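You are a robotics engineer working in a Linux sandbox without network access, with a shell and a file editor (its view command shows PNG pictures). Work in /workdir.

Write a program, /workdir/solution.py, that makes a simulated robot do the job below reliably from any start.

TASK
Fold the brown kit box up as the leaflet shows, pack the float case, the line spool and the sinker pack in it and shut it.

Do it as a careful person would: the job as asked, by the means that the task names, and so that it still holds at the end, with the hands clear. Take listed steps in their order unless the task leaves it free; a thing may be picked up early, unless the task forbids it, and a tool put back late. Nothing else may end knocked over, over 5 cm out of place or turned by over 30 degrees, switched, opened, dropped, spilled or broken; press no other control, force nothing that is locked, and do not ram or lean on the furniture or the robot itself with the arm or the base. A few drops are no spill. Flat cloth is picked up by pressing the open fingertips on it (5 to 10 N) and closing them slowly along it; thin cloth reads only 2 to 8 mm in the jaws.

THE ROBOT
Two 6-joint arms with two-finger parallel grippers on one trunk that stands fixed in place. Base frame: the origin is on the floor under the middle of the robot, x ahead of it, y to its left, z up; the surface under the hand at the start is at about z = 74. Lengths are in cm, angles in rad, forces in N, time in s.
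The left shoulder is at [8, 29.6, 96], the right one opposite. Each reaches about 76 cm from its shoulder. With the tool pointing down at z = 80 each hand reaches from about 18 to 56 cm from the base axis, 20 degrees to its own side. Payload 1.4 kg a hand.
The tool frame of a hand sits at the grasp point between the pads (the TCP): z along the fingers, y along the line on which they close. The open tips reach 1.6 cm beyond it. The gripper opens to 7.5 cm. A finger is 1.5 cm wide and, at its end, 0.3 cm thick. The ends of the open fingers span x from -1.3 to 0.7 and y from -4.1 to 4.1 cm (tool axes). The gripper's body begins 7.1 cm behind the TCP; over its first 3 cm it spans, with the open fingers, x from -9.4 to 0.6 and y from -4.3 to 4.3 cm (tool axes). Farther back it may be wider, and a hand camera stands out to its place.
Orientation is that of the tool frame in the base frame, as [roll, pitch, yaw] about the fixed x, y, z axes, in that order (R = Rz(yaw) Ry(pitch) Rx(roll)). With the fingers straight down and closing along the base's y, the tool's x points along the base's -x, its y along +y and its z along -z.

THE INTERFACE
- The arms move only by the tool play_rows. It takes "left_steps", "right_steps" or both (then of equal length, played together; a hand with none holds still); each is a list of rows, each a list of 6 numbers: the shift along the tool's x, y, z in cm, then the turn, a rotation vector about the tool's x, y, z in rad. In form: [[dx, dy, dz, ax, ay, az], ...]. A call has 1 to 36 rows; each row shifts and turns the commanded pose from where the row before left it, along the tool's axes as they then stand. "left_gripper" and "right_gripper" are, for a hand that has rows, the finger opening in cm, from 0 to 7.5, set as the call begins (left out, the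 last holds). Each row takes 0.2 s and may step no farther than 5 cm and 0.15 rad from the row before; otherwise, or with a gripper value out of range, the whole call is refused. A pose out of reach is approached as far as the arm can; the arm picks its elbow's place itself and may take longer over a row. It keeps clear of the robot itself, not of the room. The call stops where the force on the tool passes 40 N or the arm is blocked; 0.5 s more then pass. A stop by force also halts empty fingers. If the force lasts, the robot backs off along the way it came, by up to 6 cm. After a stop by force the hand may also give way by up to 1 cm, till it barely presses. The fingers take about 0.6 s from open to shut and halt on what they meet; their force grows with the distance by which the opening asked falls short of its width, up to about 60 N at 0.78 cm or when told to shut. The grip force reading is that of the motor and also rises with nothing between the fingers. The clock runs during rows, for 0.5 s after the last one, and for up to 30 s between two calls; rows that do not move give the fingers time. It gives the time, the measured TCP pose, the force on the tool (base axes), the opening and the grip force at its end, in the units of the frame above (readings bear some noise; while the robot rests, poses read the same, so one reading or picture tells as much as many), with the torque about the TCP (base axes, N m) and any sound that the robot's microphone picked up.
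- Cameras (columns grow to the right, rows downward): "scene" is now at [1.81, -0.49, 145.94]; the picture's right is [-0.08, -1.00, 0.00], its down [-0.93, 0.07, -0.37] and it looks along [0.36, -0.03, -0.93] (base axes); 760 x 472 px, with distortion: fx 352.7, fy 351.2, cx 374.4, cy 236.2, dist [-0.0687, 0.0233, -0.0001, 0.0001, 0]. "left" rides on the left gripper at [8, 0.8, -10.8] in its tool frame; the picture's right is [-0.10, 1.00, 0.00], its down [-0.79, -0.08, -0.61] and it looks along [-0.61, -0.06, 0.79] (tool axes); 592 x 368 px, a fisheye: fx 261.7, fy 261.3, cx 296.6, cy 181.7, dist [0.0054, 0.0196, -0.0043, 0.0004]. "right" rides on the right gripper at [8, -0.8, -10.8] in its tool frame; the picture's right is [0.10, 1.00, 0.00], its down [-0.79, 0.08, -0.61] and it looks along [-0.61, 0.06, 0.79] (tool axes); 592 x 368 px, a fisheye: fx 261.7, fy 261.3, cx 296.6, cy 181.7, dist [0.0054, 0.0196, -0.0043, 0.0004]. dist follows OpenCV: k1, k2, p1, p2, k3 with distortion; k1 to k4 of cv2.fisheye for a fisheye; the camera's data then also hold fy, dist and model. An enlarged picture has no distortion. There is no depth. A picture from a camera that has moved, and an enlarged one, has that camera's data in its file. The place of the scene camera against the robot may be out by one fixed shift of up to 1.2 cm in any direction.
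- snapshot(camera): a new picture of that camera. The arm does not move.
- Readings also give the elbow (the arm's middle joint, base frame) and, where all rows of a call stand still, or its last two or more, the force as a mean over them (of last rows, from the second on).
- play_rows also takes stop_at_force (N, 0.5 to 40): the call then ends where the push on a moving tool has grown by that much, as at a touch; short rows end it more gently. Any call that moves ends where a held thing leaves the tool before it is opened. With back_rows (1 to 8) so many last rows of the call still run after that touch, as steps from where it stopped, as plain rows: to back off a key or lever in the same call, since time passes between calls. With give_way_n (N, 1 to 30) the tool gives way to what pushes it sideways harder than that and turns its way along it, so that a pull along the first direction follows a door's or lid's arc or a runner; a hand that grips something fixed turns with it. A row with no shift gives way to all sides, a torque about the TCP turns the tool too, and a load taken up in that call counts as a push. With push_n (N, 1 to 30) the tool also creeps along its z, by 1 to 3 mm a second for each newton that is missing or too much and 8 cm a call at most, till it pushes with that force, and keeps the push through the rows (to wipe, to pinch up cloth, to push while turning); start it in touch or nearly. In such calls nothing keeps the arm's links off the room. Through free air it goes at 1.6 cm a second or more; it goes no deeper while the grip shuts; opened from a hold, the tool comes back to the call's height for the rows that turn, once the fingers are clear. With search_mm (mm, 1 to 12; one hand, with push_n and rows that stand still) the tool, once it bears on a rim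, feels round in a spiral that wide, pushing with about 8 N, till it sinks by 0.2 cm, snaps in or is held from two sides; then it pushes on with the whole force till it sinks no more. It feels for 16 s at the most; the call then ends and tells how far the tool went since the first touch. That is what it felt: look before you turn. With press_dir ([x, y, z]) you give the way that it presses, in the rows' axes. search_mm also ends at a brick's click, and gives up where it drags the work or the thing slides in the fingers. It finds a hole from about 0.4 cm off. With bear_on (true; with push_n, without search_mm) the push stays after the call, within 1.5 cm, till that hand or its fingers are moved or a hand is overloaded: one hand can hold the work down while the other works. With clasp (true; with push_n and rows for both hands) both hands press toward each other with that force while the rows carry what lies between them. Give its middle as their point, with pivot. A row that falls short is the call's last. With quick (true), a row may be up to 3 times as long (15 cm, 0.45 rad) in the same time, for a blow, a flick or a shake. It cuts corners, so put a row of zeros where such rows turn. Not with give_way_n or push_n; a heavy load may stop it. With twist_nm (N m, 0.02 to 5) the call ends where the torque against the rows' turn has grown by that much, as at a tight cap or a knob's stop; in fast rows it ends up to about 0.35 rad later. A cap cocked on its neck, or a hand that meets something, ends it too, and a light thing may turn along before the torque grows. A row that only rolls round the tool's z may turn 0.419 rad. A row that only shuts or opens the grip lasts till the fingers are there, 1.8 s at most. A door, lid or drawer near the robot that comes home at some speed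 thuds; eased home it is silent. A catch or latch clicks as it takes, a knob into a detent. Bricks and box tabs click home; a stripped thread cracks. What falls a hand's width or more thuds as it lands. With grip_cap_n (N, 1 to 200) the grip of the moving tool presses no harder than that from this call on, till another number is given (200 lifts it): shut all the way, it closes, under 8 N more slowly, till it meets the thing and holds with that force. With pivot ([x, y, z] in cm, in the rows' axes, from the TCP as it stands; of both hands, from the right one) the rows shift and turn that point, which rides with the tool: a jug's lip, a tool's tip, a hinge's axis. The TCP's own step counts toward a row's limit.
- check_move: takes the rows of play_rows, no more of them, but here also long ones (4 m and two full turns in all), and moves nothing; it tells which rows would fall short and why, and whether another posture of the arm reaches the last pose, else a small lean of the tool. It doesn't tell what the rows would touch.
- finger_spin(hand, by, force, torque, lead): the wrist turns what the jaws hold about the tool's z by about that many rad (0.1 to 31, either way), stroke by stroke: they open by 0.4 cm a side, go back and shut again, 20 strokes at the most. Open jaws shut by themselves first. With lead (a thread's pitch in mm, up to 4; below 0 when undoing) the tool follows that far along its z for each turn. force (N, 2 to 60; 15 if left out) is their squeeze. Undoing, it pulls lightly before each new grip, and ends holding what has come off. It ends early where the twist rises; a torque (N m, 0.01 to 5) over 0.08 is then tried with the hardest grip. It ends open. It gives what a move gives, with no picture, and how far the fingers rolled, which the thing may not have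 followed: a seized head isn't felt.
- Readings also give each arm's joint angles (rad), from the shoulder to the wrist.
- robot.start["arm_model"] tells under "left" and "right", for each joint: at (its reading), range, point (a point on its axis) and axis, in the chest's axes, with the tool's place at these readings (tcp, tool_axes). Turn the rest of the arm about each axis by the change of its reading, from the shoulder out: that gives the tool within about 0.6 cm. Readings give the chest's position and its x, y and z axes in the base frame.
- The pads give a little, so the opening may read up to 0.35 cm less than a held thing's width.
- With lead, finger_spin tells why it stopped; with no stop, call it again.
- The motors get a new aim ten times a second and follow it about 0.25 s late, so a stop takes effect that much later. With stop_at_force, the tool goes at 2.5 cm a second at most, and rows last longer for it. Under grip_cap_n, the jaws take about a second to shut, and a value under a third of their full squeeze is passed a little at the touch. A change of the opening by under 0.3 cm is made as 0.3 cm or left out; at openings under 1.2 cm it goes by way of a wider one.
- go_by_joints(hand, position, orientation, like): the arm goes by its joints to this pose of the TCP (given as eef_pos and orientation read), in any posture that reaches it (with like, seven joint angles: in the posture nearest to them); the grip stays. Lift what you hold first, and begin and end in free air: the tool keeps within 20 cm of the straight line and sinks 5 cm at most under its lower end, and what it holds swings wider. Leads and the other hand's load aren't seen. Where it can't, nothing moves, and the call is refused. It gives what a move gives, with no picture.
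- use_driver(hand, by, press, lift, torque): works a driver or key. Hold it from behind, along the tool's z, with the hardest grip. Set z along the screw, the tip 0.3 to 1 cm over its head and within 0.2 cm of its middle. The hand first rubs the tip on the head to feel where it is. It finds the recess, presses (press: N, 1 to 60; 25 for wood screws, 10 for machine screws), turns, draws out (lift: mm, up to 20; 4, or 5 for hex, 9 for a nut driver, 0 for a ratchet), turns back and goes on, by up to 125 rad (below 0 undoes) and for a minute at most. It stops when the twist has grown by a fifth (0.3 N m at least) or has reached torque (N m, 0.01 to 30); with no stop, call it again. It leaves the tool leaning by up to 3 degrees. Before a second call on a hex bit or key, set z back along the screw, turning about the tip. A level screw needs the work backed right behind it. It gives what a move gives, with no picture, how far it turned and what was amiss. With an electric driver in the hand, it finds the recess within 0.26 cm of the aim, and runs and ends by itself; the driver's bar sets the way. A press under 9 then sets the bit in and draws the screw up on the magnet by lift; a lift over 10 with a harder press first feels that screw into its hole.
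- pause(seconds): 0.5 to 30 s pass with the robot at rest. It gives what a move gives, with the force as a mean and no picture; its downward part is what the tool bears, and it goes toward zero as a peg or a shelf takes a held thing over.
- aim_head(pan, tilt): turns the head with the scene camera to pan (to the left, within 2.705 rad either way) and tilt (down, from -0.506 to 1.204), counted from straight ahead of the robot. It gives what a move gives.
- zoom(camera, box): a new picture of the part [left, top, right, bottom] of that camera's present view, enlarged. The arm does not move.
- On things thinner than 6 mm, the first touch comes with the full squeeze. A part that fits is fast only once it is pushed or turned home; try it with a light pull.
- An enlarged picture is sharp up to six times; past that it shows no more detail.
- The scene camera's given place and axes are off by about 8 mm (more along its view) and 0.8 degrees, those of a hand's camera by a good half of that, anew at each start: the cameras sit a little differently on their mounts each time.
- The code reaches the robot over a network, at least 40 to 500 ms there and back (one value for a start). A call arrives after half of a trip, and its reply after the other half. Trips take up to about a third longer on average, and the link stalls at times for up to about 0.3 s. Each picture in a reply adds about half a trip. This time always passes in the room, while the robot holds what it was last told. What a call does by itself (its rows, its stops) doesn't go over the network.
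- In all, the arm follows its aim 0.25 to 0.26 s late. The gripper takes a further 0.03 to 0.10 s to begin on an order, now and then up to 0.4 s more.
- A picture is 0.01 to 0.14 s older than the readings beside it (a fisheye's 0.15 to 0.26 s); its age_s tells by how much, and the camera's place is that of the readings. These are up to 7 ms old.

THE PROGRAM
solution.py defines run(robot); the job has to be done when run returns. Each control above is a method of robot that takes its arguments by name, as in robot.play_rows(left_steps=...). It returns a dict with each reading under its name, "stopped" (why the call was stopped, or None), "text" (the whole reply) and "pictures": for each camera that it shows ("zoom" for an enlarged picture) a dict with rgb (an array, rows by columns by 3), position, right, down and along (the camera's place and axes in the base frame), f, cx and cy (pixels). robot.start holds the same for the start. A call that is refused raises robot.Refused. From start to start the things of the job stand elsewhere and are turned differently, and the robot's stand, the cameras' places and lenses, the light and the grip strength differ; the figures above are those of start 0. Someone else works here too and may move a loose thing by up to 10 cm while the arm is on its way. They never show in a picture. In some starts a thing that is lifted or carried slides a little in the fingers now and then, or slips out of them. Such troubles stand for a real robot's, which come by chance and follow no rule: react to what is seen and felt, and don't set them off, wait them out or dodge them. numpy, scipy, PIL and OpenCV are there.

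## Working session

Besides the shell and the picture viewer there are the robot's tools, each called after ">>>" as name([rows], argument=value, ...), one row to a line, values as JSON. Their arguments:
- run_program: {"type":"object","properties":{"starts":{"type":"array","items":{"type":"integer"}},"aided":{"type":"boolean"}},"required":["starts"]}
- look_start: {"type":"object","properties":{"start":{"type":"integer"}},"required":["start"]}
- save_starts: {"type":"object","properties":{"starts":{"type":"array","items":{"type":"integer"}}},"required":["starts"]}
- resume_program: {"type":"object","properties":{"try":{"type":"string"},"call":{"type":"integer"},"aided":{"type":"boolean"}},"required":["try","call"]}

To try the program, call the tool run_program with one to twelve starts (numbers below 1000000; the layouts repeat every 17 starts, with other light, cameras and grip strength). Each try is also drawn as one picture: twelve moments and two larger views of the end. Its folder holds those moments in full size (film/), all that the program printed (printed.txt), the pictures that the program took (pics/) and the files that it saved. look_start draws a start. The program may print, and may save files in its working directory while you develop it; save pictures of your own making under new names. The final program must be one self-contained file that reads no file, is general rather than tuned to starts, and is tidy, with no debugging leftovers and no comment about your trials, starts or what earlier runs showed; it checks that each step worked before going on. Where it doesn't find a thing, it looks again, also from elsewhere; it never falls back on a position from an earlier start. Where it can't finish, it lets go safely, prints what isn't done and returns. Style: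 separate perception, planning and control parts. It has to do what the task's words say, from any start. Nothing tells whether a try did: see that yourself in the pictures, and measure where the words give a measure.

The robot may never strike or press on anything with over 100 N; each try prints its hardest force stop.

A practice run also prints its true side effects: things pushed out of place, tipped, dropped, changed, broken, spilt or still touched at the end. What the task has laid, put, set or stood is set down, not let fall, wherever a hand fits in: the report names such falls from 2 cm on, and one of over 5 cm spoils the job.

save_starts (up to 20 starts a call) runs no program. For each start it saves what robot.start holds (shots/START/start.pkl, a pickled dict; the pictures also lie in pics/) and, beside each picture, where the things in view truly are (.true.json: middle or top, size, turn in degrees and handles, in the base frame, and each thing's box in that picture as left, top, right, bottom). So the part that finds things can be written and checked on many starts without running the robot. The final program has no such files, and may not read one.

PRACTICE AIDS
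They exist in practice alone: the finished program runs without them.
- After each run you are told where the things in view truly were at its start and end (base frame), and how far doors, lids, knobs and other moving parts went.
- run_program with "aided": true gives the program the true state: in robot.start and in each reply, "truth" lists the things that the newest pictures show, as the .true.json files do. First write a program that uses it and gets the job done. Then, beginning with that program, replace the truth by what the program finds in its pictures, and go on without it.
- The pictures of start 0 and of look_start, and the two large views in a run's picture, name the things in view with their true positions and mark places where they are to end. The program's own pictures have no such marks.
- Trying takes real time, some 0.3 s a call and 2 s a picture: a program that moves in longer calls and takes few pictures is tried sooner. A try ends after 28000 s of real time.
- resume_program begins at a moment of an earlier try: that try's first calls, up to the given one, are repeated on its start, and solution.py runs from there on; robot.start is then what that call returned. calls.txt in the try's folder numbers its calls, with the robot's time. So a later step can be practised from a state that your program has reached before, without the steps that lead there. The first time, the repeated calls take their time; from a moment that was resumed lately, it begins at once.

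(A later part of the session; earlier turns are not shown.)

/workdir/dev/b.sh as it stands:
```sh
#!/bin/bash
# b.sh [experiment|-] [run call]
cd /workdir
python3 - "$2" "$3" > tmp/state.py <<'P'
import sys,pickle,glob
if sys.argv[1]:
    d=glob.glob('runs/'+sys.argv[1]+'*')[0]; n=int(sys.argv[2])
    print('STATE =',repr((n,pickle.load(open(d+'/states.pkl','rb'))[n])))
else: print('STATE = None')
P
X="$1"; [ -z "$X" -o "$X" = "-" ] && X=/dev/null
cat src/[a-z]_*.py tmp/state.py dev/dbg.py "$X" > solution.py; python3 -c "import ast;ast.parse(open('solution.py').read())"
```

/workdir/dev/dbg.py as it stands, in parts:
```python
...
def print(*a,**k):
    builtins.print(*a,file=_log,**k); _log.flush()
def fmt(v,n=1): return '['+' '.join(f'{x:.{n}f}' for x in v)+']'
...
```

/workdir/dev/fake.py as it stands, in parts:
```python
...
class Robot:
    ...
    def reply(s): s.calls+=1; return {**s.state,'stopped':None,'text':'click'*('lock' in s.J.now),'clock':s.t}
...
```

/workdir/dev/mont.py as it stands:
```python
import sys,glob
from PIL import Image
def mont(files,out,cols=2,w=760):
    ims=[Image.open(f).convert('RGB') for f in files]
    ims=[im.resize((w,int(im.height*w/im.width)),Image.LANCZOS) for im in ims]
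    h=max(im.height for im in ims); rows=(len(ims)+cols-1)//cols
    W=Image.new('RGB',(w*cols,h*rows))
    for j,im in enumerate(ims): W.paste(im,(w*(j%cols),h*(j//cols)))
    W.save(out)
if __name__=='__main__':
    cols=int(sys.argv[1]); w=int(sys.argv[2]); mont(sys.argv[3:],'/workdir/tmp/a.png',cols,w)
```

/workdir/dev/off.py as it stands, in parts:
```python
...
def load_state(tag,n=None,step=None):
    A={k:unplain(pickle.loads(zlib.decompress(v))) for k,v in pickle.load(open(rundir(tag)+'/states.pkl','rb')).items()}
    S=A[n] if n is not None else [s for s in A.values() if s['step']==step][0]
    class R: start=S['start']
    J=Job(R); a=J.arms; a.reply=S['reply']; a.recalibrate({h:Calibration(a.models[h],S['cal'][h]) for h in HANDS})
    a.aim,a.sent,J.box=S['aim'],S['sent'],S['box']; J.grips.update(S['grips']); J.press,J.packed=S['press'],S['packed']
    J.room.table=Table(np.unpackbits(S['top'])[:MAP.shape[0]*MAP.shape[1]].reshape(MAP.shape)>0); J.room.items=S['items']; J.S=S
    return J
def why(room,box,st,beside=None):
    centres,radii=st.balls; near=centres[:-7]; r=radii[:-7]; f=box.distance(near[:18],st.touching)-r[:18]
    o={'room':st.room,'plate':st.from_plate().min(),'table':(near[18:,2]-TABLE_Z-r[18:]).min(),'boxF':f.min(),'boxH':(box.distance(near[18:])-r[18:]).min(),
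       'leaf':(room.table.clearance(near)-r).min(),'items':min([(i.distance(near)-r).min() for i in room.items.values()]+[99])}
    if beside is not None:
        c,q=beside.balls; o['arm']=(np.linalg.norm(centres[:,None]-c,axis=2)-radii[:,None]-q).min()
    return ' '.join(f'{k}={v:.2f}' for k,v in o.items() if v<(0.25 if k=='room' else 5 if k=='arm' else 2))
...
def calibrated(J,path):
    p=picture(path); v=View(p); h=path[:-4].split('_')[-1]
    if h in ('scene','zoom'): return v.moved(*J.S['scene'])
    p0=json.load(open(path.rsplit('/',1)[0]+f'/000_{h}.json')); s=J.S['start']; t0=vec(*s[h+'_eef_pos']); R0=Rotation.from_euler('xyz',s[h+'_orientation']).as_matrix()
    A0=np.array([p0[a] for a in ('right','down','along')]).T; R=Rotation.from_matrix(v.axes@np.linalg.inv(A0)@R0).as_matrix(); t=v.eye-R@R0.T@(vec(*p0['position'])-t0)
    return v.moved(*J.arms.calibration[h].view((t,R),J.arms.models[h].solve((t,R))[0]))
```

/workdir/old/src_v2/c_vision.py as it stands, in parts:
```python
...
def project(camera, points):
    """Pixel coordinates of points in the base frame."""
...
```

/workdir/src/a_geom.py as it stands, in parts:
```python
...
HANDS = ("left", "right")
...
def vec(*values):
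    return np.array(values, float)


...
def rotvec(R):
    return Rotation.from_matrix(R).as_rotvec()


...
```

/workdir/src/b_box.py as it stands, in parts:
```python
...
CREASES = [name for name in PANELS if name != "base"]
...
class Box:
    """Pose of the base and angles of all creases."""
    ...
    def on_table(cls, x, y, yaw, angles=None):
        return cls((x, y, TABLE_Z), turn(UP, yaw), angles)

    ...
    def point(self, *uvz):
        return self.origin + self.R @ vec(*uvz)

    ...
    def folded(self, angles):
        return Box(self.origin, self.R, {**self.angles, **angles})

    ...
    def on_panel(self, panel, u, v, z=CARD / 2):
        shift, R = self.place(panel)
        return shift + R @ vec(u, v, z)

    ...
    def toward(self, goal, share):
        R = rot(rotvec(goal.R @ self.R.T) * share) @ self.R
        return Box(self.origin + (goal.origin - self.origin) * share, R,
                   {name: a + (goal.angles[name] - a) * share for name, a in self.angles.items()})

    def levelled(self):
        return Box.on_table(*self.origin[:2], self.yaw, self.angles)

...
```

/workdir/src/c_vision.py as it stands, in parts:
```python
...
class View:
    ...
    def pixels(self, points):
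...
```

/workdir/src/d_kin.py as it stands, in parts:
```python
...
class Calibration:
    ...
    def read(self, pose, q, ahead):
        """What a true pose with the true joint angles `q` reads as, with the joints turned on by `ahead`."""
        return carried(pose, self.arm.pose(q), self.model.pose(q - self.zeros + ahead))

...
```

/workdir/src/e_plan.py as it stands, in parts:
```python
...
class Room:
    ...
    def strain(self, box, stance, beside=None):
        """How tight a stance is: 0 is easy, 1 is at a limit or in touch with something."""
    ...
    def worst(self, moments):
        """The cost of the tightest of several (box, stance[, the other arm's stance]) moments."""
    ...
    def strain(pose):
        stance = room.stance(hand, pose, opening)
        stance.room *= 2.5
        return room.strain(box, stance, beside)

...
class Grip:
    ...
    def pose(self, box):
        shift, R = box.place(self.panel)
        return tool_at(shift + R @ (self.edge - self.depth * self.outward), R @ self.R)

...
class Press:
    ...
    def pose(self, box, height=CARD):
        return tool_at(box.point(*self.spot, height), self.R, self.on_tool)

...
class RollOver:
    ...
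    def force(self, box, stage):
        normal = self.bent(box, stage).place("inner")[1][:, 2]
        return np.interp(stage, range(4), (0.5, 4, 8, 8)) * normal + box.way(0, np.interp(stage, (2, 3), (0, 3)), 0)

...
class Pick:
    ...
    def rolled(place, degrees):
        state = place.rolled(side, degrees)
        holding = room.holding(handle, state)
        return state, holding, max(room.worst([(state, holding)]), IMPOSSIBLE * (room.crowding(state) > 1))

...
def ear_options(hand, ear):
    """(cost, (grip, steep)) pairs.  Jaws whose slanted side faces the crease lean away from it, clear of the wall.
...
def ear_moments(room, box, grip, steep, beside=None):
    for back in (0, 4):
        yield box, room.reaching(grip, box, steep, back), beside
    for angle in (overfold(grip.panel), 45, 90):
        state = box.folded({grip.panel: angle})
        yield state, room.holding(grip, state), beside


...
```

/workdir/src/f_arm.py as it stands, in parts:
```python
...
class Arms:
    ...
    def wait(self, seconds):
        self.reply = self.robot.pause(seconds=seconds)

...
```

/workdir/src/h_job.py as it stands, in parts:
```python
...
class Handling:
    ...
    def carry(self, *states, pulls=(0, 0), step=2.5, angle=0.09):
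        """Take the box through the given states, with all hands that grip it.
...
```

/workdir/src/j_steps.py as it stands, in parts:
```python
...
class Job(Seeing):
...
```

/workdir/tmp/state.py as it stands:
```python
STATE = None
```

View /workdir/tmp/a.png

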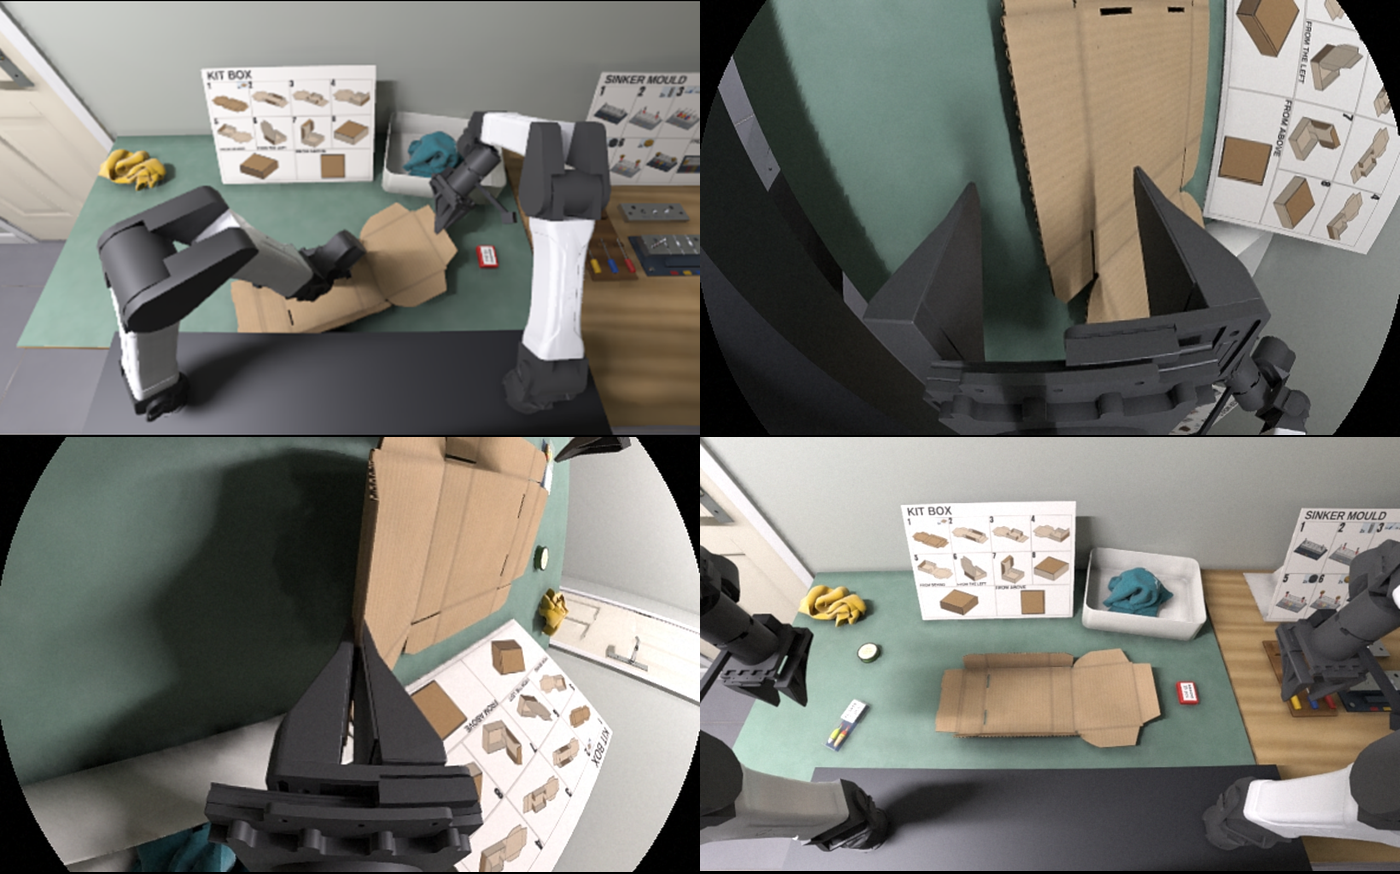

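```bash
cd /workdir; grep "^!!" runs/074_start31/log.txt | cut -c1-220; grep -A4 "#141" runs/074_start31/log.txt | cut -c1-250 | head -3; cat > dev/t53.py <<'E'
exec(open('/workdir/dev/off.py').read())
J=load_state('074_start31',step=6); room=J.room; box=J.box.folded({'lid':13,'flap':20}).levelled()
print('back',room.table.back)
for s in (66,82):
  b=box.folded({'side+':s})
  for ear in ('back ear+','back ear-'):
    for c,(grip,steep) in ear_options('right',ear):
        w=room.worst(ear_moments(room,b,grip,steep))
        if w>5 and steep==0: print(s,grip,steep,[why(room,m[0],m[1]) for m in ear_moments(room,b,grip,steep) if room.strain(*m)>0.85][:2])
        elif w<5: print(s,grip,steep,f'{w:.2f}')
E
OMP_NUM_THREADS=1 python3 dev/t53.py | cut -c1-200; cat src/f_arm.py src/d_kin.py
```

```text
  #141 242s l16[-6.6 1.7 2.4] F[10 -0 6] w0.2/50 r16[0.7 28.9 7.4] F[-5 1 1] w0.3/50 F=1 L=21 fl=26 s+=57 s-=130 fe-=-2 B[28.8 6.5]199/4
  #143 252s l10[-9.1 1.5 2.9] F[-1 1 0] w0.2/50 r10[0.6 28.9 7.2] F[1 -2 -1] w0.2/50 fl=31 s+=66 s-=84 B[27.5 6.2]193/1
  #144 253s l1[-8.6 1.2 2.8] F[-0 -0 -0] w4.0/0 s-=76 B[27.7 6.2]193/1
back 59.5
66 right back ear+ along -0.2 lean -0.0 facing 1.0 0 ['room=-0.49 plate=-2.35', 'room=-0.56 plate=-2.20']
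66 right back ear+ along -0.2 lean -15.0 facing 1.0 0 ['room=-0.28 plate=-2.31', 'room=-0.30 plate=-2.20']
66 right back ear+ along -0.5 lean -20.0 facing -1.0 0 ['plate=-2.20', 'plate=-2.20']
66 right back ear+ along -0.5 lean -30.0 facing -1.0 0 ['room=0.23 plate=-2.23', 'room=0.19 plate=-2.20']
66 right back ear+ along -0.5 lean -40.0 facing -1.0 0 ['room=0.11 plate=-2.36', 'room=0.04 plate=-2.20']
66 right back ear- along 0.2 lean 0.0 facing -1.0 0 ['room=-0.82', 'room=-0.42']
66 right back ear- along 0.2 lean 15.0 facing -1.0 0 ['room=-0.12 boxF=0.60', 'room=-0.82']
66 right back ear- along 0.5 lean 20.0 facing 1.0 0 ['room=-0.02 boxF=0.58']
66 right back ear- along 0.5 lean 30.0 facing 1.0 0 ['room=-0.22 boxF=0.79']
66 right back ear- along 0.5 lean 40.0 facing 1.0 0 ['room=-0.28 boxF=0.85 boxH=1.87']
82 right back ear+ along -0.2 lean -0.0 facing 1.0 0 ['room=-0.33 plate=1.58', 'room=-0.35 plate=1.55']
82 right back ear+ along -0.2 lean -15.0 facing 1.0 0 ['room=-0.18 plate=1.66', 'room=-0.16 plate=1.50']
82 right back ear+ along -0.2 lean -15.0 facing 1.0 25 0.22
82 right back ear+ along -0.5 lean -20.0 facing -1.0 0 ['room=-1.02 plate=1.59 boxF=0.58', 'room=-0.22']
82 right back ear+ along -0.5 lean -30.0 facing -1.0 0 ['room=-1.06 boxF=0.79', 'room=-0.31']
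82 right back ear+ along -0.5 lean -40.0 facing -1.0 0 ['room=-1.09 boxF=0.85 boxH=1.87', 'room=-0.41']
82 right back ear- along 0.2 lean 0.0 facing -1.0 0 ['room=-0.82', 'room=-0.42']
82 right back ear- along 0.2 lean 15.0 facing -1.0 0 ['room=-0.12 boxF=0.60', 'room=-0.82']
82 right back ear- along 0.5 lean 20.0 facing 1.0 0 ['room=-0.02 boxF=0.58']
82 right back ear- along 0.5 lean 30.0 facing 1.0 0 ['room=-0.22 boxF=0.79']
82 right back ear- along 0.5 lean 40.0 facing 1.0 0 ['room=-0.28 boxF=0.85 boxH=1.87']


# ======================================================================================
# Control: the arms
# ======================================================================================

class Stopped(Trouble):
    """A move ended early or fell short."""


class Arms:
    """Turns true tool poses into rows, and readings into true tool poses."""

    LAG = np.radians([0.12, 0.38, 0.18, 0.26, 0.25, 0.2])      # by which friction holds each joint back

    def __init__(self, robot):
        self.robot, self.reply = robot, robot.start
        self.models = {hand: Kinematics(robot.start, hand) for hand in HANDS}
        self.kinematics, self.calibration = dict(self.models), {hand: Calibration(self.models[hand]) for hand in HANDS}
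        self.aim, self.sent, self.heading, self.laden, self.clicks = {}, {}, {}, {}, 0
        for hand in HANDS:
            self.restart(hand)

    def restart(self, hand):
        self.aim[hand], self.sent[hand], self.heading[hand] = self.pose(hand), self.reading(hand), np.zeros(6)

    def realign(self, hand):
        """In free air the tool stands where it is commanded to; take a mismatch as an error in what was sent."""
        (p, R), (q, Q) = self.pose(hand), self.aim[hand]
        if np.linalg.norm(p - q) > 0.3 or np.linalg.norm(rotvec(R @ Q.T)) > 0.02:
            self.sent[hand] = self.sent[hand][0] + p - q, R @ Q.T @ self.sent[hand][1]

    def recalibrate(self, calibration):
        self.calibration = calibration
        for hand in HANDS:
            self.aim[hand], self.kinematics[hand] = self.pose(hand), calibration[hand].arm

    def reading(self, hand):
        return (np.array(self.reply[hand + "_eef_pos"], float),
                Rotation.from_euler("xyz", self.reply[hand + "_orientation"]).as_matrix())

    def joints(self, hand):
        return np.array(self.reply[hand + "_joint angles"])[Kinematics.JOINTS]

    def pose(self, hand):
        return self.calibration[hand].true(self.reading(hand), self.joints(hand))

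    def tip(self, hand, on_tool=(0.0, 0.0, 1.6)):
        p, R = self.pose(hand)
        return p + R @ on_tool

    def force(self, hand):
        return np.array(self.reply[hand + "_ft_force"], float)

    def opening(self, hand):
        return self.reply[hand + "_gripper_width"]

    def squeeze(self, hand):
        return self.reply[hand + "_finger_force"]

    def rows(self, hand, poses):
        kinematics, rows = self.kinematics[hand], []
        last = kinematics.solve(self.aim[hand])[0]
        for pose in poses:
            q = kinematics.solve(pose)[0]
            self.heading[hand] = np.clip(self.heading[hand] + (q - last) / 0.004, -1, 1)
            p, R = self.sent[hand]
            goal = self.calibration[hand].read(pose, q, self.LAG * self.heading[hand])
            shift, spin = R.T @ (goal[0] - p), rotvec(R.T @ goal[1])
            shift, spin = (v * min(1.0, most / (np.linalg.norm(v) + 1e-9)) for v, most in ((shift, 4.95), (spin, 0.149)))
            rows.append([*map(float, shift), *map(float, spin)])
            self.aim[hand], self.sent[hand], last = pose, (p + R @ shift, R @ rot(spin)), q
        return rows

    def play(self, paths, grips=None, **options):
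        """Take each hand through its poses, the hands in step; raises Stopped where an arm did not follow."""
        last, dense = {hand: self.aim[hand] for hand in paths}, {hand: [] for hand in paths}
        for poses in zip(*paths.values()):
            n = max(len(straight(last[hand], pose, 4.5, 0.125)) for hand, pose in zip(paths, poses))
            for hand, pose in zip(paths, poses):
                dense[hand] += straight(last[hand], pose, 4.5, 0.125, n)
                last[hand] = pose
        options.update({hand + "_gripper": float(np.clip(width, 0, 7.5)) for hand, width in (grips or {}).items()})
        while dense[hand]:
            steps = {hand + "_steps": self.rows(hand, poses[:36]) for hand, poses in dense.items()}
            self.reply = self.robot.play_rows(**steps, **options)
            stopped, short = self.reply["stopped"], [hand for hand in paths for key in self.reply if key.startswith(hand + " hand out of reach")]
            self.clicks += self.reply["text"].count("click")
            resting = {hand: [self.aim[hand]] * 2 for hand in HANDS if hand not in paths}
            for hand in HANDS if stopped else short:
                self.restart(hand)
            brushed = re.search(r"row (\d+) \((\w+) hand\): the held thing left", stopped or "")
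            if brushed and brushed[2] not in self.laden:
                if resting:
                    self.play(resting)
                return self.play({hand: poses[int(brushed[1]) - 1:] for hand, poses in dense.items()}, **options)
            if stopped or short:
                raise Stopped(stopped or f"{short[0]} hand out of reach")
            dense = {hand: poses[36:] for hand, poses in dense.items()}

    def follow(self, hand, poses, grip=None, **options):
        self.play({hand: poses}, None if grip is None else {hand: grip}, **options)

    def go(self, hand, pose, rows=1, step=3.0, **options):
        self.follow(hand, straight(self.aim[hand], pose, step, rows=rows), **options)

    def hold_still(self, hand, rows=2, **options):
        self.follow(hand, [self.aim[hand]] * rows, **options)

    def wait(self, seconds):
        self.reply = self.robot.pause(seconds=seconds)

    def pushing(self, hand, pose, force, on_tool=(0.0, 0.0, 1.6)):
        return self.kinematics[hand].pushing(pose, force, pose[0] + pose[1] @ on_tool)

# ======================================================================================
# Planning: kinematics
# ======================================================================================

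class Kinematics:
    """One arm: a base joint, three parallel pitch joints, a wrist yaw and a roll."""

    JOINTS = [0, 1, 3, 4, 5, 6]
    STIFFNESS = vec(80, 80, 80, 10, 10, 10) * 100     # N cm / rad

    def __init__(self, start, hand):
        model, chest = start["arm_model"][hand], np.array(start["chest axes"]).T
        origin = np.array(start["chest position"])
        self.limits, self.mount = np.array(model["range"])[self.JOINTS], (np.zeros(3), np.eye(3))
        self.points = np.array(model["point"])[self.JOINTS] @ chest.T + origin
        self.axes = np.array([unit(chest @ a) for a in np.array(model["axis"])[self.JOINTS]])
        self.tool = (chest @ model["tcp"] + origin,
                     Rotation.from_matrix(chest @ np.array(model["tool_axes"]).T).as_matrix())
        self.tool, self.points, self.axes = self.chain(-np.array(model["at"])[self.JOINTS])
        self.wrist = self.points[4] + self.axes[4] * (self.axes[4] @ (self.points[5] - self.points[4]))
        ahead = unit(cross(self.axes[1], UP))
        self.plane = np.column_stack([ahead, cross(UP, ahead), UP])
        self.in_plane = [complex(*((p - self.points[0]) @ self.plane)[[2, 0]]) for p in (*self.points[1:4], self.wrist)]

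    def chain(self, q):
        """Tool pose, and a point and the direction of each joint's axis."""
        (t, R), points, axes = self.mount, np.zeros((6, 3)), np.zeros((6, 3))
        for i in range(6):
            points[i], axes[i] = R @ self.points[i] + t, R @ self.axes[i]
            step = rot(axes[i] * q[i])
            R, t = step @ R, step @ (t - points[i]) + points[i]
        return (R @ self.tool[0] + t, R @ self.tool[1]), points, axes

    @property
    def drift(self):
        """How far the arm's foot stands from where the robot takes it to be."""
        return self.mount[0] + self.mount[1] @ self.points[0] - self.points[0]

    def pose(self, q):
        return self.chain(q)[0]

    def solve(self, pose):
        """Elbow-up joint angles of a tool pose, and their least distance from a limit (rad; 12 cm of stretch count as 1)."""
        D = self.mount[1].T @ pose[1] @ self.tool[1].T
        wrist = (pose[0] - self.mount[0]) @ self.mount[1] + D @ (self.wrist - self.tool[0]) - self.points[0]
        F = self.plane
        x, y, z = wrist @ F
        heading = np.arctan2(y, x)
        M = rot(-UP * heading) @ F.T @ D @ F
        s = np.sign(self.axes[4] @ F[:, 0])
        yaw = np.arccos(np.clip(M[1, 1], -1, 1))
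        pitch, roll = np.arctan2(s * M[0, 1], s * M[2, 1]), np.arctan2(s * M[1, 0], -s * M[1, 2])
        shoulder, elbow, joint, centre = self.in_plane
        upper, fore = elbow - shoulder, joint - elbow
        span = complex(z, np.hypot(x, y)) - (centre - joint) * np.exp(1j * pitch) - shoulder
        cosine = (abs(span) ** 2 - abs(upper) ** 2 - abs(fore) ** 2) / (2 * abs(upper) * abs(fore))
        bend = np.arccos(np.clip(cosine, -1, 1))
        q2 = bend - np.angle(fore / upper)
        q1 = np.angle(span / (upper + fore * np.exp(1j * q2)))
        q = vec(heading * np.sign(self.axes[0] @ UP), q1, q2, pitch - q1 - q2, yaw, roll)
        q = (q + np.pi) % (2 * np.pi) - np.pi
        room = min((q - self.limits[:, 0]).min(), (self.limits[:, 1] - q).min())
        return q, min(room, (abs(upper) + abs(fore) - 0.3 - abs(span)) / 12)

    def pushing(self, pose, force, at=None):
        """The aim under which the soft arm stands at `pose` and exerts `force` at `at`."""
        q, _ = self.solve(pose)
        before, points, axes = self.chain(q)
        at = pose[0] + 1.6 * pose[1][:, 2] if at is None else at
        return carried(pose, before, self.pose(q + np.cross(axes, at - points) @ force / self.STIFFNESS))


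class Calibration:
    """An arm's errors: the zeros of its joints, the shift and turn of its camera, and the shift and tilt of its mount.

    The mount's shift is counted from that with which the tool's place reads right in the middle of its range."""

    SPREAD = np.repeat([0.005, 0.012, 0.05, 0.35, 0.006, 0.25, 0.012], [1, 2, 3, 3, 3, 3, 2])
    CAMERA, MIDDLE = vec(8, 0, -10.8), vec(0, 0.6, 1.6, 0.94, 1.57, 0)

    def __init__(self, model, errors=0 * SPREAD):
        self.model, self.errors, self.zeros, self.arm = model, errors, errors[:6], copy.copy(model)
        tilt = rot((*errors[15:], 0))
        self.arm.mount = model.pose(self.MIDDLE)[0] + errors[12:15] - tilt @ model.pose(self.MIDDLE + self.zeros)[0], tilt
        self.arm.limits = model.limits + self.zeros[:, None]

    def true(self, read, joints):
        return carried(read, self.model.pose(joints), self.arm.pose(joints + self.zeros))

    def read(self, pose, q, ahead):
        """What a true pose with the true joint angles `q` reads as, with the joints turned on by `ahead`."""
        return carried(pose, self.arm.pose(q), self.model.pose(q - self.zeros + ahead))

    def view(self, read, joints):
        """The motion (shift, rotation) that takes what the camera sees at these readings to where it is."""
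        p, R = self.true(read, joints)
        D = R @ rot(self.errors[9:12]) @ read[1].T
        return p + R @ (self.CAMERA + self.errors[6:9]) - D @ (read[0] + read[1] @ self.CAMERA), D


def calibrate(models, sightings, box, doubt=(1, 1, 0.015)):
    """Both arms' calibrations and the box's place, from (hand, read pose, joints, box as seen) sightings."""
    def unpack(x):
        arms = {hand: Calibration(models[hand], errors) for hand, errors in zip(HANDS, x[:-3].reshape(2, -1))}
        return arms, box.moved((*x[-3:-1], 0), rot(UP * x[-1]))

    def misfit(x):
        arms, place = unpack(x)
        rows = []
        for hand, read, joints, seen in sightings:
            shift, D = arms[hand].view(read, joints)
            near = vec(*box.local(read[0])[:2], 0)
            rows += [(shift + D @ seen.point(*near) - place.point(*near)) / 0.15,
                     np.degrees(rotvec(D @ seen.R @ place.R.T)) / 0.4]
        return np.concatenate(rows + [x / spread])

    spread = np.r_[Calibration.SPREAD, Calibration.SPREAD, doubt]
    result = least_squares(misfit, 0 * spread, x_scale=spread, loss="soft_l1", max_nfev=15)
    return (*unpack(result.x), np.linalg.norm(result.fun[:-len(spread)].reshape(-1, 6), axis=1))
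```

```bash
cd /workdir; for d in runs/074_* runs/070_*; do echo -n "$(basename $d): "; sed -n '/^== 2 /,/^== 4 /p' $d/log.txt | grep -E "s[+-]=1[0-9][0-9]" | sed -E 's/ +#([0-9]+) [0-9]+s/#\1/; s/w0\.[0-9]\/[0-9]+//g; s/ (fe|be)[+-]=-?[0-9]+//g; s/[lr][0-9]+\[[^]]*\]//g' | tr '\n' '|' | cut -c1-230; echo; done
```

```text
074_start17: #90  F[-4 2 -2]   F[2 -2 -1]  B=1 L=21 fl=30 s+=139 s-=1 B[42.0 8.8]178/17|#108  F[0 -1 -1]   F[-3 -1 -1]  fl=30 s-=139 B[30.5 2.9]197/17|

074_start18: #80  F[-2 3 -3]   F[1 -2 -1]  B=4 L=16 fl=31 s+=139 w+=7 s-=1 B[40.7 7.1]178/38|#99  F[-1 5 -5]   F[-1 0 -2]  F=-2 B=1 L=21 fl=31 w+=1 s-=141 B[39.5 2.2]195/1|

074_start21: #80  F[-2 2 -3]   F[2 -2 -3]  B=4 L=17 fl=31 s+=139 w+=8 B[45.9 2.8]177/37|#99  F[-1 0 -4]   F[-1 2 -0]  L=22 fl=29 s-=140 B[43.7 3.0]181|

074_start26: #205  F[-3 -0 -3]   F[2 0 1]  B=0 L=22 s+=139 s-=1 B[41.7 11.6]178/18|#224  F[-2 2 -2]   F[-1 -1 -1]  B=0 fl=32 s-=141 B[38.7 11.7]181|

074_start29: #81  F[-5 4 -2]   F[2 -2 -0]  B=1 L=22 fl=30 s+=139 s-=1 B[41.8 -3.1]178/17|#100  F[-1 6 -6]   F[-1 -1 -2]  F=-1 B=3 L=20 fl=32 w+=1 s-=141 B[36.1 -2.9]195/3|

074_start30: #81  F[-3 3 -1]   F[3 -1 -0]  B=1 L=22 fl=29 s+=139 s-=1 B[42.0 7.0]178/17|#100  F[-0 2 -4]   F[-3 -1 -1]  F=-1 B=2 L=21 fl=32 s+=81 w+=1 s-=141 B[39.4 2.6]194/2|

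074_start31: #123  F[-0 -0 -0]   F[2 0 -0]  B=0 L=22 fl=29 s+=139 B[41.8 14.7]178/17|#141  F[10 -0 6]   F[-5 1 1]  F=1 L=21 fl=26 s+=57 s-=130 B[28.8 6.5]199/4|

074_start33: #103  F[-3 2 -2]   F[2 -2 -0]  B=2 L=21 fl=30 s+=139 s-=1 B[39.1 2.9]178/17|#121  F[-1 3 -5]   F[-2 -3 -1]  F=-1 L=22 fl=30 w+=1 s-=141 B[39.0 2.8]195/1|

070_start0: #91  F[-2 2 -1]   F[1 -1 -1]  B=0 L=21 fl=30 s+=139 s-=1 B[42.0 8.6]178/18|#109  F[-2 1 -5]   F[-2 1 -0]  F=-1 B=1 L=21 fl=30 w+=2 s-=141 B[42.0 5.7]180/1|

070_start12: #81  F[-2 2 -2]   F[2 -3 -1]  B=3 L=18 fl=30 s+=139 w+=8 s-=1 B[40.7 -3.3]177/37|#100  F[-1 1 -2]   F[1 0 -1]  F=-1 L=21 fl=31 w+=1 s-=141 B[36.2 -3.3]194/2|

070_start14: 
070_start15: #81  F[1 -1 -1]   F[0 0 -2]  L=21 fl=30 s+=141 s-=1 B[39.1 -2.5]345|#99  F[-1 -2 -1]   F[3 3 -3]  B=0 s-=139 B[38.8 -5.9]2/18|

070_start3: #81  F[-1 2 -0]   F[1 -2 -1]  B=3 L=18 fl=31 s+=139 w+=10 B[43.8 -0.5]178/37|#100  F[0 2 -3]   F[-3 1 -1]  F=-1 B=1 L=20 fl=32 w+=1 s-=141 B[39.2 -0.5]195/1|

070_start4: #80  F[-1 2 -3]   F[2 -2 -2]  B=4 L=16 fl=31 s+=139 w+=8 B[45.7 2.9]177/37|#99  F[-1 2 -4]   F[-2 -0 -1]  s-=141 B[43.7 2.6]180|

070_start8: #81  F[-3 2 -1]   F[2 -1 0]  B=1 L=21 fl=30 s+=138 s-=1 B[39.3 3.1]178/17|#99  F[-0 4 -6]   F[-2 -1 -2]  F=-2 B=1 L=21 fl=31 s-=141 B[39.4 2.6]196/2|
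```

```bash
cd /workdir; cat > dev/x17.py <<'E'
STOP_AT=4
def crease(J,rest,over,pull=0):
    a=J.arms
    for st in (rest,rest.toward(over,0.33),rest.toward(over,0.66),over):
        J.carry(st); a.wait(0.5)
        for h in HANDS:
            p,R=a.pose(h); q,Q=a.aim[h]
            print('   ',h,'pos',fmt(p),'aim-pos',fmt(q-p),'rot',fmt(np.degrees(rotvec(Q@R.T)),0),'F',fmt(-a.force(h),0),fmt(a.reply[h+'_moment'],2))
        print('    T',[(t['name'][14:],t.get('now',t.get('tilt')),t.get('pivot',t.get('centre'))) for t in a.reply['truth'] if t['name'][14:] in ('','right side','right front ear','left side')])
    for c in ('left','right','scene'): a.robot.snapshot(camera=c)
    raise SystemError('stop')
Job.crease=crease
E
dev/b.sh dev/x17.py 074_start31 131
```

```text
(no output)
```

>>> resume_program(try="074_start31", call=131, aided=true)

```text
start 31: the program ran to its end; ended at 249 s after 21 calls; force stops 0; side effects: kit box flap is still touched; kit box right side is still touched; kit box right front ear is still touched; kit box left side is still touched; picture: runs/075_start31/film.png
truly, at the start (base frame, cm): brown kit box middle [37.2, 13.1, 74.1], turned 149.0 degrees; float case middle [28.5, 46.6, 74.9], turned -23.0 degrees; brown kit box inside top [37.2, 13.0, 74.3], turned 149.0 degrees; line spool middle [48.3, 46.6, 74.8], turned -92.0 degrees; sinker pack middle [35.5, -22.8, 74.9], turned -106.0 degrees; brown kit box lid middle [26.5, -4.9, 74.1], turned to 0.0 degrees (shut 90.0, open 0.0); brown kit box back wall middle [31.7, 3.9, 74.1], turned to -0.0 degrees (shut 90.0, open 0.0); brown kit box right lid wing middle [17.6, 0.1, 74.1], turned to 0.0 degrees (shut 90.0, open 0.0); brown kit box right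 front ear middle [33.2, 28.1, 74.1], turned to -0.0 degrees (shut 90.0, open 0.0); brown kit box right back ear middle [22.2, 9.7, 74.1], turned to 0.0 degrees (shut 90.0, open 0.0); brown kit box left lid wing middle [35.1, -10.4, 74.1], turned to 0.0 degrees (shut 90.0, open 0.0); brown kit box right side middle [27.6, 18.9, 74.1], turned to 0.0 degrees (shut 90.0, open 0.0); brown kit box left back ear middle [41.4, -1.8, 74.1], turned to 0.0 degrees (shut 90.0, open 0.0); brown kit box lid flap middle [21.5, -13.2, 74.1], turned to 0.0 degrees (shut 90.0, open 0.0); brown kit box front wall middle [42.8, 22.3, 74.1], turned to -0.0 degrees (shut 90.0, open 0.0); brown kit box wall top middle [44.2, 24.8, 74.1], turned to -0.0 degrees (shut 90.0, open 0.0)
truly, at the end (base frame, cm): brown kit box middle [29.0, 6.6, 75.0], turned -161.0 degrees; float case middle [28.5, 46.6, 74.9], turned -23.0 degrees; brown kit box inside top [29.0, 6.5, 75.1], turned -161.0 degrees; line spool middle [48.3, 46.6, 74.8], turned -92.0 degrees; sinker pack middle [36.2, -34.6, 74.9], turned 179.0 degrees; brown kit box lid flap middle [38.9, -20.3, 82.9], turned to 25.9 degrees (shut 90.0, open 0.0); brown kit box left side middle [35.7, 9.0, 76.4], turned to 130.7 degrees (shut 90.0, open 0.0); brown kit box left back ear middle [39.2, -1.1, 76.7], turned to -0.6 degrees (shut 90.0, open 0.0); brown kit box lid middle [35.8, -12.5, 78.3], turned to 20.9 degrees (shut 90.0, open 0.0); brown kit box back wall middle [32.5, -3.5, 75.3], turned to 0.7 degrees (shut 90.0, open 0.0); brown kit box left front ear middle [32.2, 19.2, 76.2], turned to -1.6 degrees (shut 90.0, open 0.0); brown kit box front wall middle [25.4, 16.8, 74.8], turned to 1.4 degrees (shut 90.0, open 0.0);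 brown kit box right lid wing middle [26.3, -16.1, 79.2], turned to 0.0 degrees (shut 90.0, open 0.0); brown kit box left lid wing middle [45.5, -9.5, 77.7], turned to -0.1 degrees (shut 90.0, open 0.0); brown kit box wall top middle [24.5, 19.5, 74.8], turned to -0.0 degrees (shut 90.0, open 0.0); brown kit box right side middle [19.5, 3.4, 77.8], turned to 53.2 degrees (shut 90.0, open 0.0)
truly, parts that move: brown kit box lid turns from 90 (shut) to 0 (open) degrees: 0 at the start, 0 to 49 on the way, 20.9 at the end; brown kit box back wall turns from 90 (shut) to 0 (open) degrees: -0 at the start, -1.3 to 4.3 on the way, 0.7 at the end; brown kit box right lid wing turns from 90 (shut) to 0 (open) degrees: 0 at the start, 0 to 0 on the way, 0 at the end; brown kit box right front ear turns from 90 (shut) to 0 (open) degrees: -0 at the start, -6.8 to 0.1 on the way, -1 at the end; brown kit box right back ear turns from 90 (shut) to 0 (open) degrees: 0 at the start, -7.1 to 0 on the way, -1 at the end; brown kit box left lid wing turns from 90 (shut) to 0 (open) degrees: 0 at the start, -0.1 to 0 on the way, -0.1 at the end; brown kit box right side turns from 90 (shut) to 0 (open) degrees: 0 at the start, 0 to 139.5 on the way, 53.2 at the end; brown kit box left back ear turns from 90 (shut) to 0 (open) degrees: 0 at the start, -0.6 to 0.5 on the way, -0.6 at the end
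```

```bash
cd /workdir; grep -E "^    " runs/075_start31/log.txt | cut -c1-260; python3 dev/mont.py 2 700 $(ls -t runs/075_start31/pics/*.png | sort | tail -3)
```

```text
    left pos [36.1 7.4 78.6] aim-pos [0.1 -0.0 -0.1] rot [0 -1 -1] F [-1 -1 -0] [-0.24 0.10 0.05]
    right pos [34.8 -22.6 82.5] aim-pos [-0.1 -0.1 -0.0] rot [-1 1 -1] F [2 1 -1] [0.17 -0.28 0.05]
    T [('', 1, [26.8, 6.0, 74.4]), ('', 0, [28.5, 46.6, 74.9]), ('', 0, [48.3, 46.6, 74.8]), ('', 0, [36.2, -34.6, 74.9]), ('left side', 82.1, [35.1, 8.4, 74.2]), ('right side', 81.3, [18.5, 3.6, 74.5])]
    left pos [35.9 7.4 78.5] aim-pos [-0.6 -0.3 -0.0] rot [0 1 -2] F [-3 -2 1] [-0.11 0.04 0.19]
    right pos [36.6 -22.2 83.0] aim-pos [-1.0 -0.3 0.4] rot [-2 4 -1] F [2 1 -0] [0.28 -0.73 0.12]
    T [('', 2, [27.8, 6.2, 74.5]), ('', 0, [28.5, 46.6, 74.9]), ('', 0, [48.3, 46.6, 74.8]), ('', 0, [36.2, -34.6, 74.9]), ('left side', 99.3, [36.1, 8.8, 74.2]), ('right side', 69.5, [19.6, 3.6, 74.8])]
    left pos [35.5 7.5 78.3] aim-pos [-1.1 -0.6 -0.1] rot [-0 2 -2] F [-5 -2 4] [-0.31 -0.08 0.13]
    right pos [37.9 -21.8 83.5] aim-pos [-1.3 -0.5 0.5] rot [-4 6 -2] F [4 -1 0] [0.50 -1.05 0.26]
    T [('', 3, [28.5, 6.5, 74.7]), ('', 0, [28.5, 46.6, 74.9]), ('', 0, [48.3, 46.6, 74.8]), ('', 0, [36.2, -34.6, 74.9]), ('left side', 115.3, [36.7, 9.2, 74.2]), ('right side', 59.5, [20.3, 3.8, 75.2])]
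    left pos [34.8 7.4 78.0] aim-pos [-1.5 -0.9 -0.2] rot [1 3 -3] F [-8 -3 4] [-0.33 -0.09 0.08]
    right pos [38.9 -21.5 84.0] aim-pos [-1.4 -0.5 0.7] rot [-5 8 -4] F [4 -0 0] [0.60 -1.25 0.39]
    T [('', 4, [29.0, 6.6, 75.0]), ('', 0, [28.5, 46.6, 74.9]), ('', 0, [48.3, 46.6, 74.8]), ('', 0, [36.2, -34.6, 74.9]), ('left side', 130.7, [37.1, 9.5, 74.3]), ('right side', 53.2, [20.8, 3.8, 75.6])]
```

View /workdir/tmp/a.png

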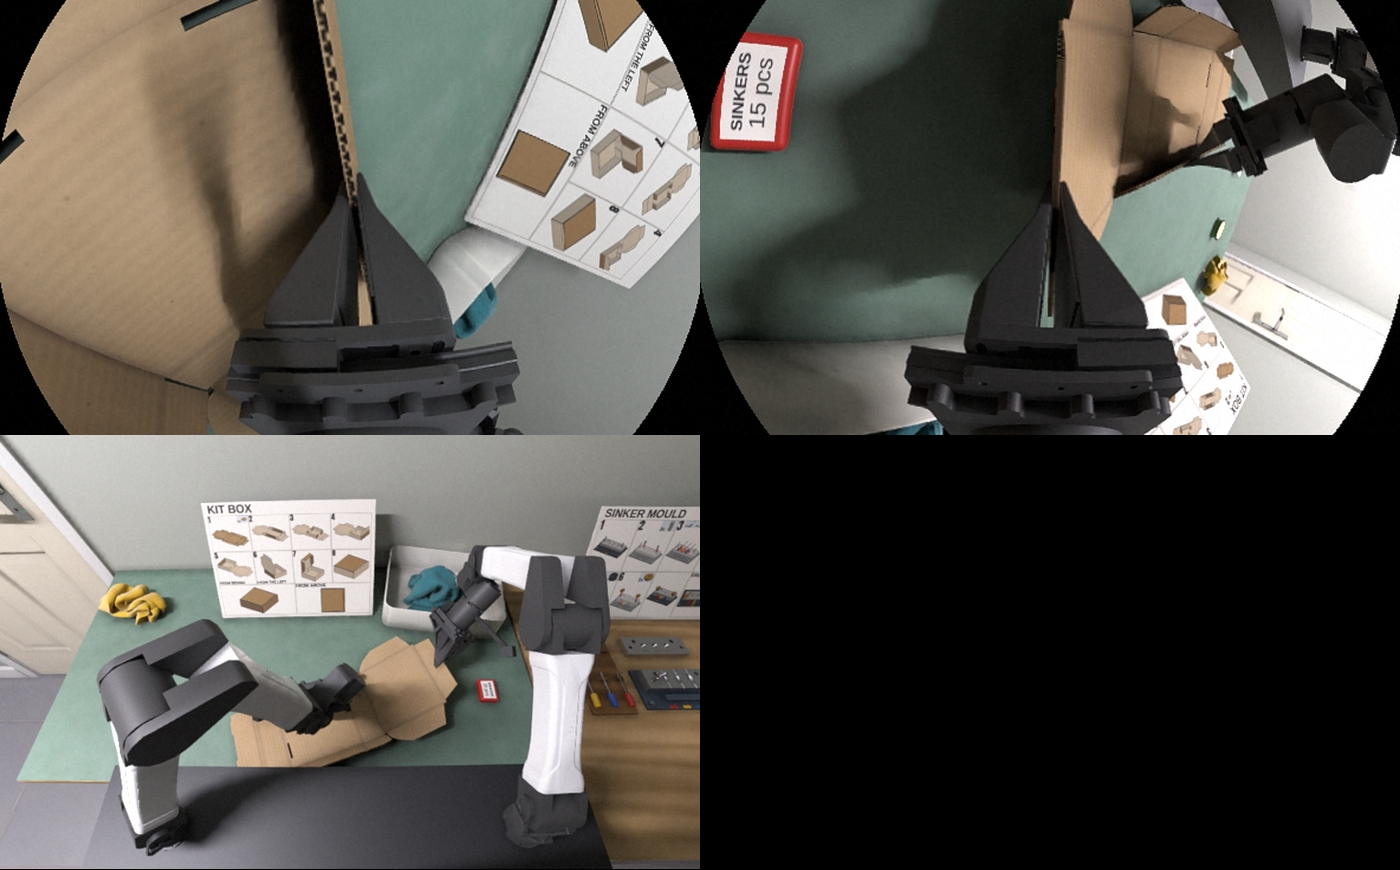

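```bash
cd /workdir; python3 - <<'E'
from PIL import Image
import glob
f=sorted(glob.glob('runs/075_start31/pics/*right.png'))[-1]; print(f)
Image.open(f).crop((340,0,560,130)).resize((990,585),Image.BICUBIC).point(lambda v:min(255,int(255*(v/255)**0.6))).save('tmp/a.png')
E
cat > dev/t54.py <<'E'
exec(open('/workdir/dev/off.py').read())
b=Box.on_table(29,6.6,199,{**dict.fromkeys(CREASES,0),'side+':53}).rolled(-1,-4)
print(b.on_panel('front ear+',13.6,-11.8),b.on_panel('front ear+',12.65,-13.8),b.on_panel('side+',13.77,-7.9))
for x,yaw,roll,s in ((26.8,195,1,81.3),(27.8,196,2,69.5),(28.5,198,3,59.5)):
    b=Box.on_table(x,6.2,yaw,{**dict.fromkeys(CREASES,0),'side+':s}).rolled(-1,-roll)
    print(b.on_panel('front ear+',13.6,-11.8),b.on_panel('front ear+',12.65,-13.8),b.on_panel('side+',13.77,-7.9))
E
python3 dev/t54.py
```

```text
runs/075_start31/pics/178_right.png
[14.48 14.08 79.52] [14.32 16.14 78.72] [15.66 10.36 79.66]
[14.76 15.19 79.36] [14.36 17.15 78.42] [15.74 11.42 79.53]
[14.74 14.73 79.45] [14.48 16.74 78.55] [15.76 10.97 79.61]
[14.48 14.05 79.45] [14.28 16.09 78.61] [15.61 10.32 79.6 ]
```

View /workdir/tmp/a.png

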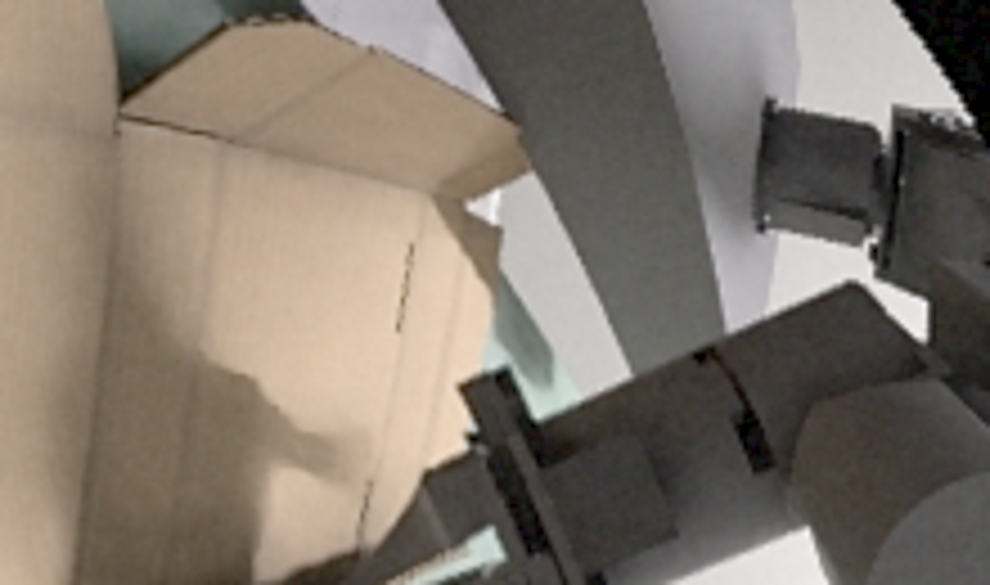

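```bash
cd /workdir; sed -n 101,135p src/c_vision.py; cat > dev/t55.py <<'E'
exec(open('/workdir/dev/off.py').read())
J=load_state('074_start31',step=3)
v=calibrated(J,'runs/075_start31/pics/178_right.png')
print(v.eye)
for px in ((437.8,0.5),(480,82.7),(483.3,0.5),(501.1,73.3)):
    r=least_squares(lambda yz: v.project(np.array([[16.8,*yz]]))[0]-px if not isinstance(v.project(np.array([[16.8,*yz]])),tuple) else v.project(np.array([[16.8,*yz]]))[0][0]-px,(0,82)); print(px,r.x,r.cost)
E
python3 dev/t55.py; grep -n PLATE src/*.py
```

```text
    def moved(self, shift, R):
        """This view with its camera turned by `R` about the base frame's origin and then shifted."""
        view = copy.copy(self)
        view.eye, view.axes = shift + R @ self.eye, R @ self.axes
        return view

    def pixels(self, points):
        x, y, z = np.moveaxis((points - self.eye) @ self.axes, -1, 0)
        lens, k = self.lens, self.lens.get("dist")
        if lens.get("model") == "fisheye":
            r = np.hypot(x, y) + 1e-12
            t = np.arctan2(r, z)
            scale = t * np.polyval([*k[::-1], 1], np.minimum(t * t, 2.5)) / r
        else:
            scale = 1 / np.maximum(z, 1e-3)
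            if k is not None:
                scale = scale * np.polyval([k[4], k[1], k[0], 1], np.minimum((x * x + y * y) * scale ** 2, 2.5))
        return np.stack([lens["cx"] + lens["f"] * x * scale, lens["cy"] + lens.get("fy", lens["f"]) * y * scale], -1)

    def read(self, points, *images):
        """The images' values at a two-dimensional array of points; NaN outside the picture."""
        pixels = np.clip(self.pixels(points), -1e4, 1e4).astype(np.float32)
        return [cv2.remap(image, pixels, None, cv2.INTER_LINEAR, borderValue=np.nan) for image in images]

    def colours(self, points):
        """Which of the points look like the table, and which like card."""
        light, hue, blue = self.read(points, self.light, self.hue, self.blue)
        lit = light > np.log(30)
        return lit & (abs(hue + 0.1) < 0.38) & (abs(blue) < 0.45), lit & (abs(hue - 1.2) < 0.5) & (abs(blue + 0.6) < 0.7)


def find_top(view, solids=()):
    """The cells of the map that the table top covers, and that are bare or under one of the solids."""
    seen = view.colours(MAP.points)[0] | (MAP.depth(~MAP.cover(solids, view.eye)) < 2.5)
    count, labels, sizes, _ = cv2.connectedComponentsWithStats((MAP.depth(seen) > 1.2).astype(np.uint8))
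src/e_plan.py:6:PLATE_X, PLATE_Z = 16.8, 87.5      # front edge and middle height of the plate that carries the arms
src/e_plan.py:59:        ahead = centres[:, 0] - PLATE_X - max(0, self.kinematics.drift[0])
src/e_plan.py:60:        return np.hypot(np.maximum(ahead, 0), np.maximum(abs(centres[:, 2] - PLATE_Z) - 1.5, 0)) - 1.2 - radii
src/e_plan.py:89:        plate = np.maximum(corners[:, 0] - PLATE_X, PLATE_Z - 2 - corners[:, 2]).min()Traceback (most recent call last):
  File "/workdir/dev/t55.py", line 3, in <module>
    v=calibrated(J,'runs/075_start31/pics/178_right.png')
  File "<string>", line 48, in calibrated
FileNotFoundError: [Errno 2] No such file or directory: 'runs/075_start31/pics/000_right.json'
```

```bash
cd /workdir; cp runs/074_start31/pics/000_right.json runs/075_start31/pics/; cat > dev/t55.py <<'E'
exec(open('/workdir/dev/off.py').read())
J=load_state('074_start31',step=3)
v=calibrated(J,'runs/075_start31/pics/178_right.png')
print(v.eye)
for X in (16,16.8):
  for px in ((437.8,0.5),(480,82.7),(483.3,0.5),(501.1,73.3)):
    r=least_squares(lambda yz: v.pixels(vec(X,*yz))-px,(0,82)); print(X,px,r.x,round(r.cost,2))
E
python3 dev/t55.py
```

```text
[ 35.78 -31.06  93.29]
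16 (437.8, 0.5) [-0.09 79.96] 0.0
16 (480, 82.7) [35.94 79.87] 0.0
16 (483.3, 0.5) [-0.52 86.17] 0.0
16 (501.1, 73.3) [25.78 86.02] 0.0
16.8 (437.8, 0.5) [-1.34 80.5 ] 0.0
16.8 (480, 82.7) [33.23 80.41] 0.0
16.8 (483.3, 0.5) [-1.76 86.46] 0.0
16.8 (501.1, 73.3) [23.48 86.32] 0.0
```

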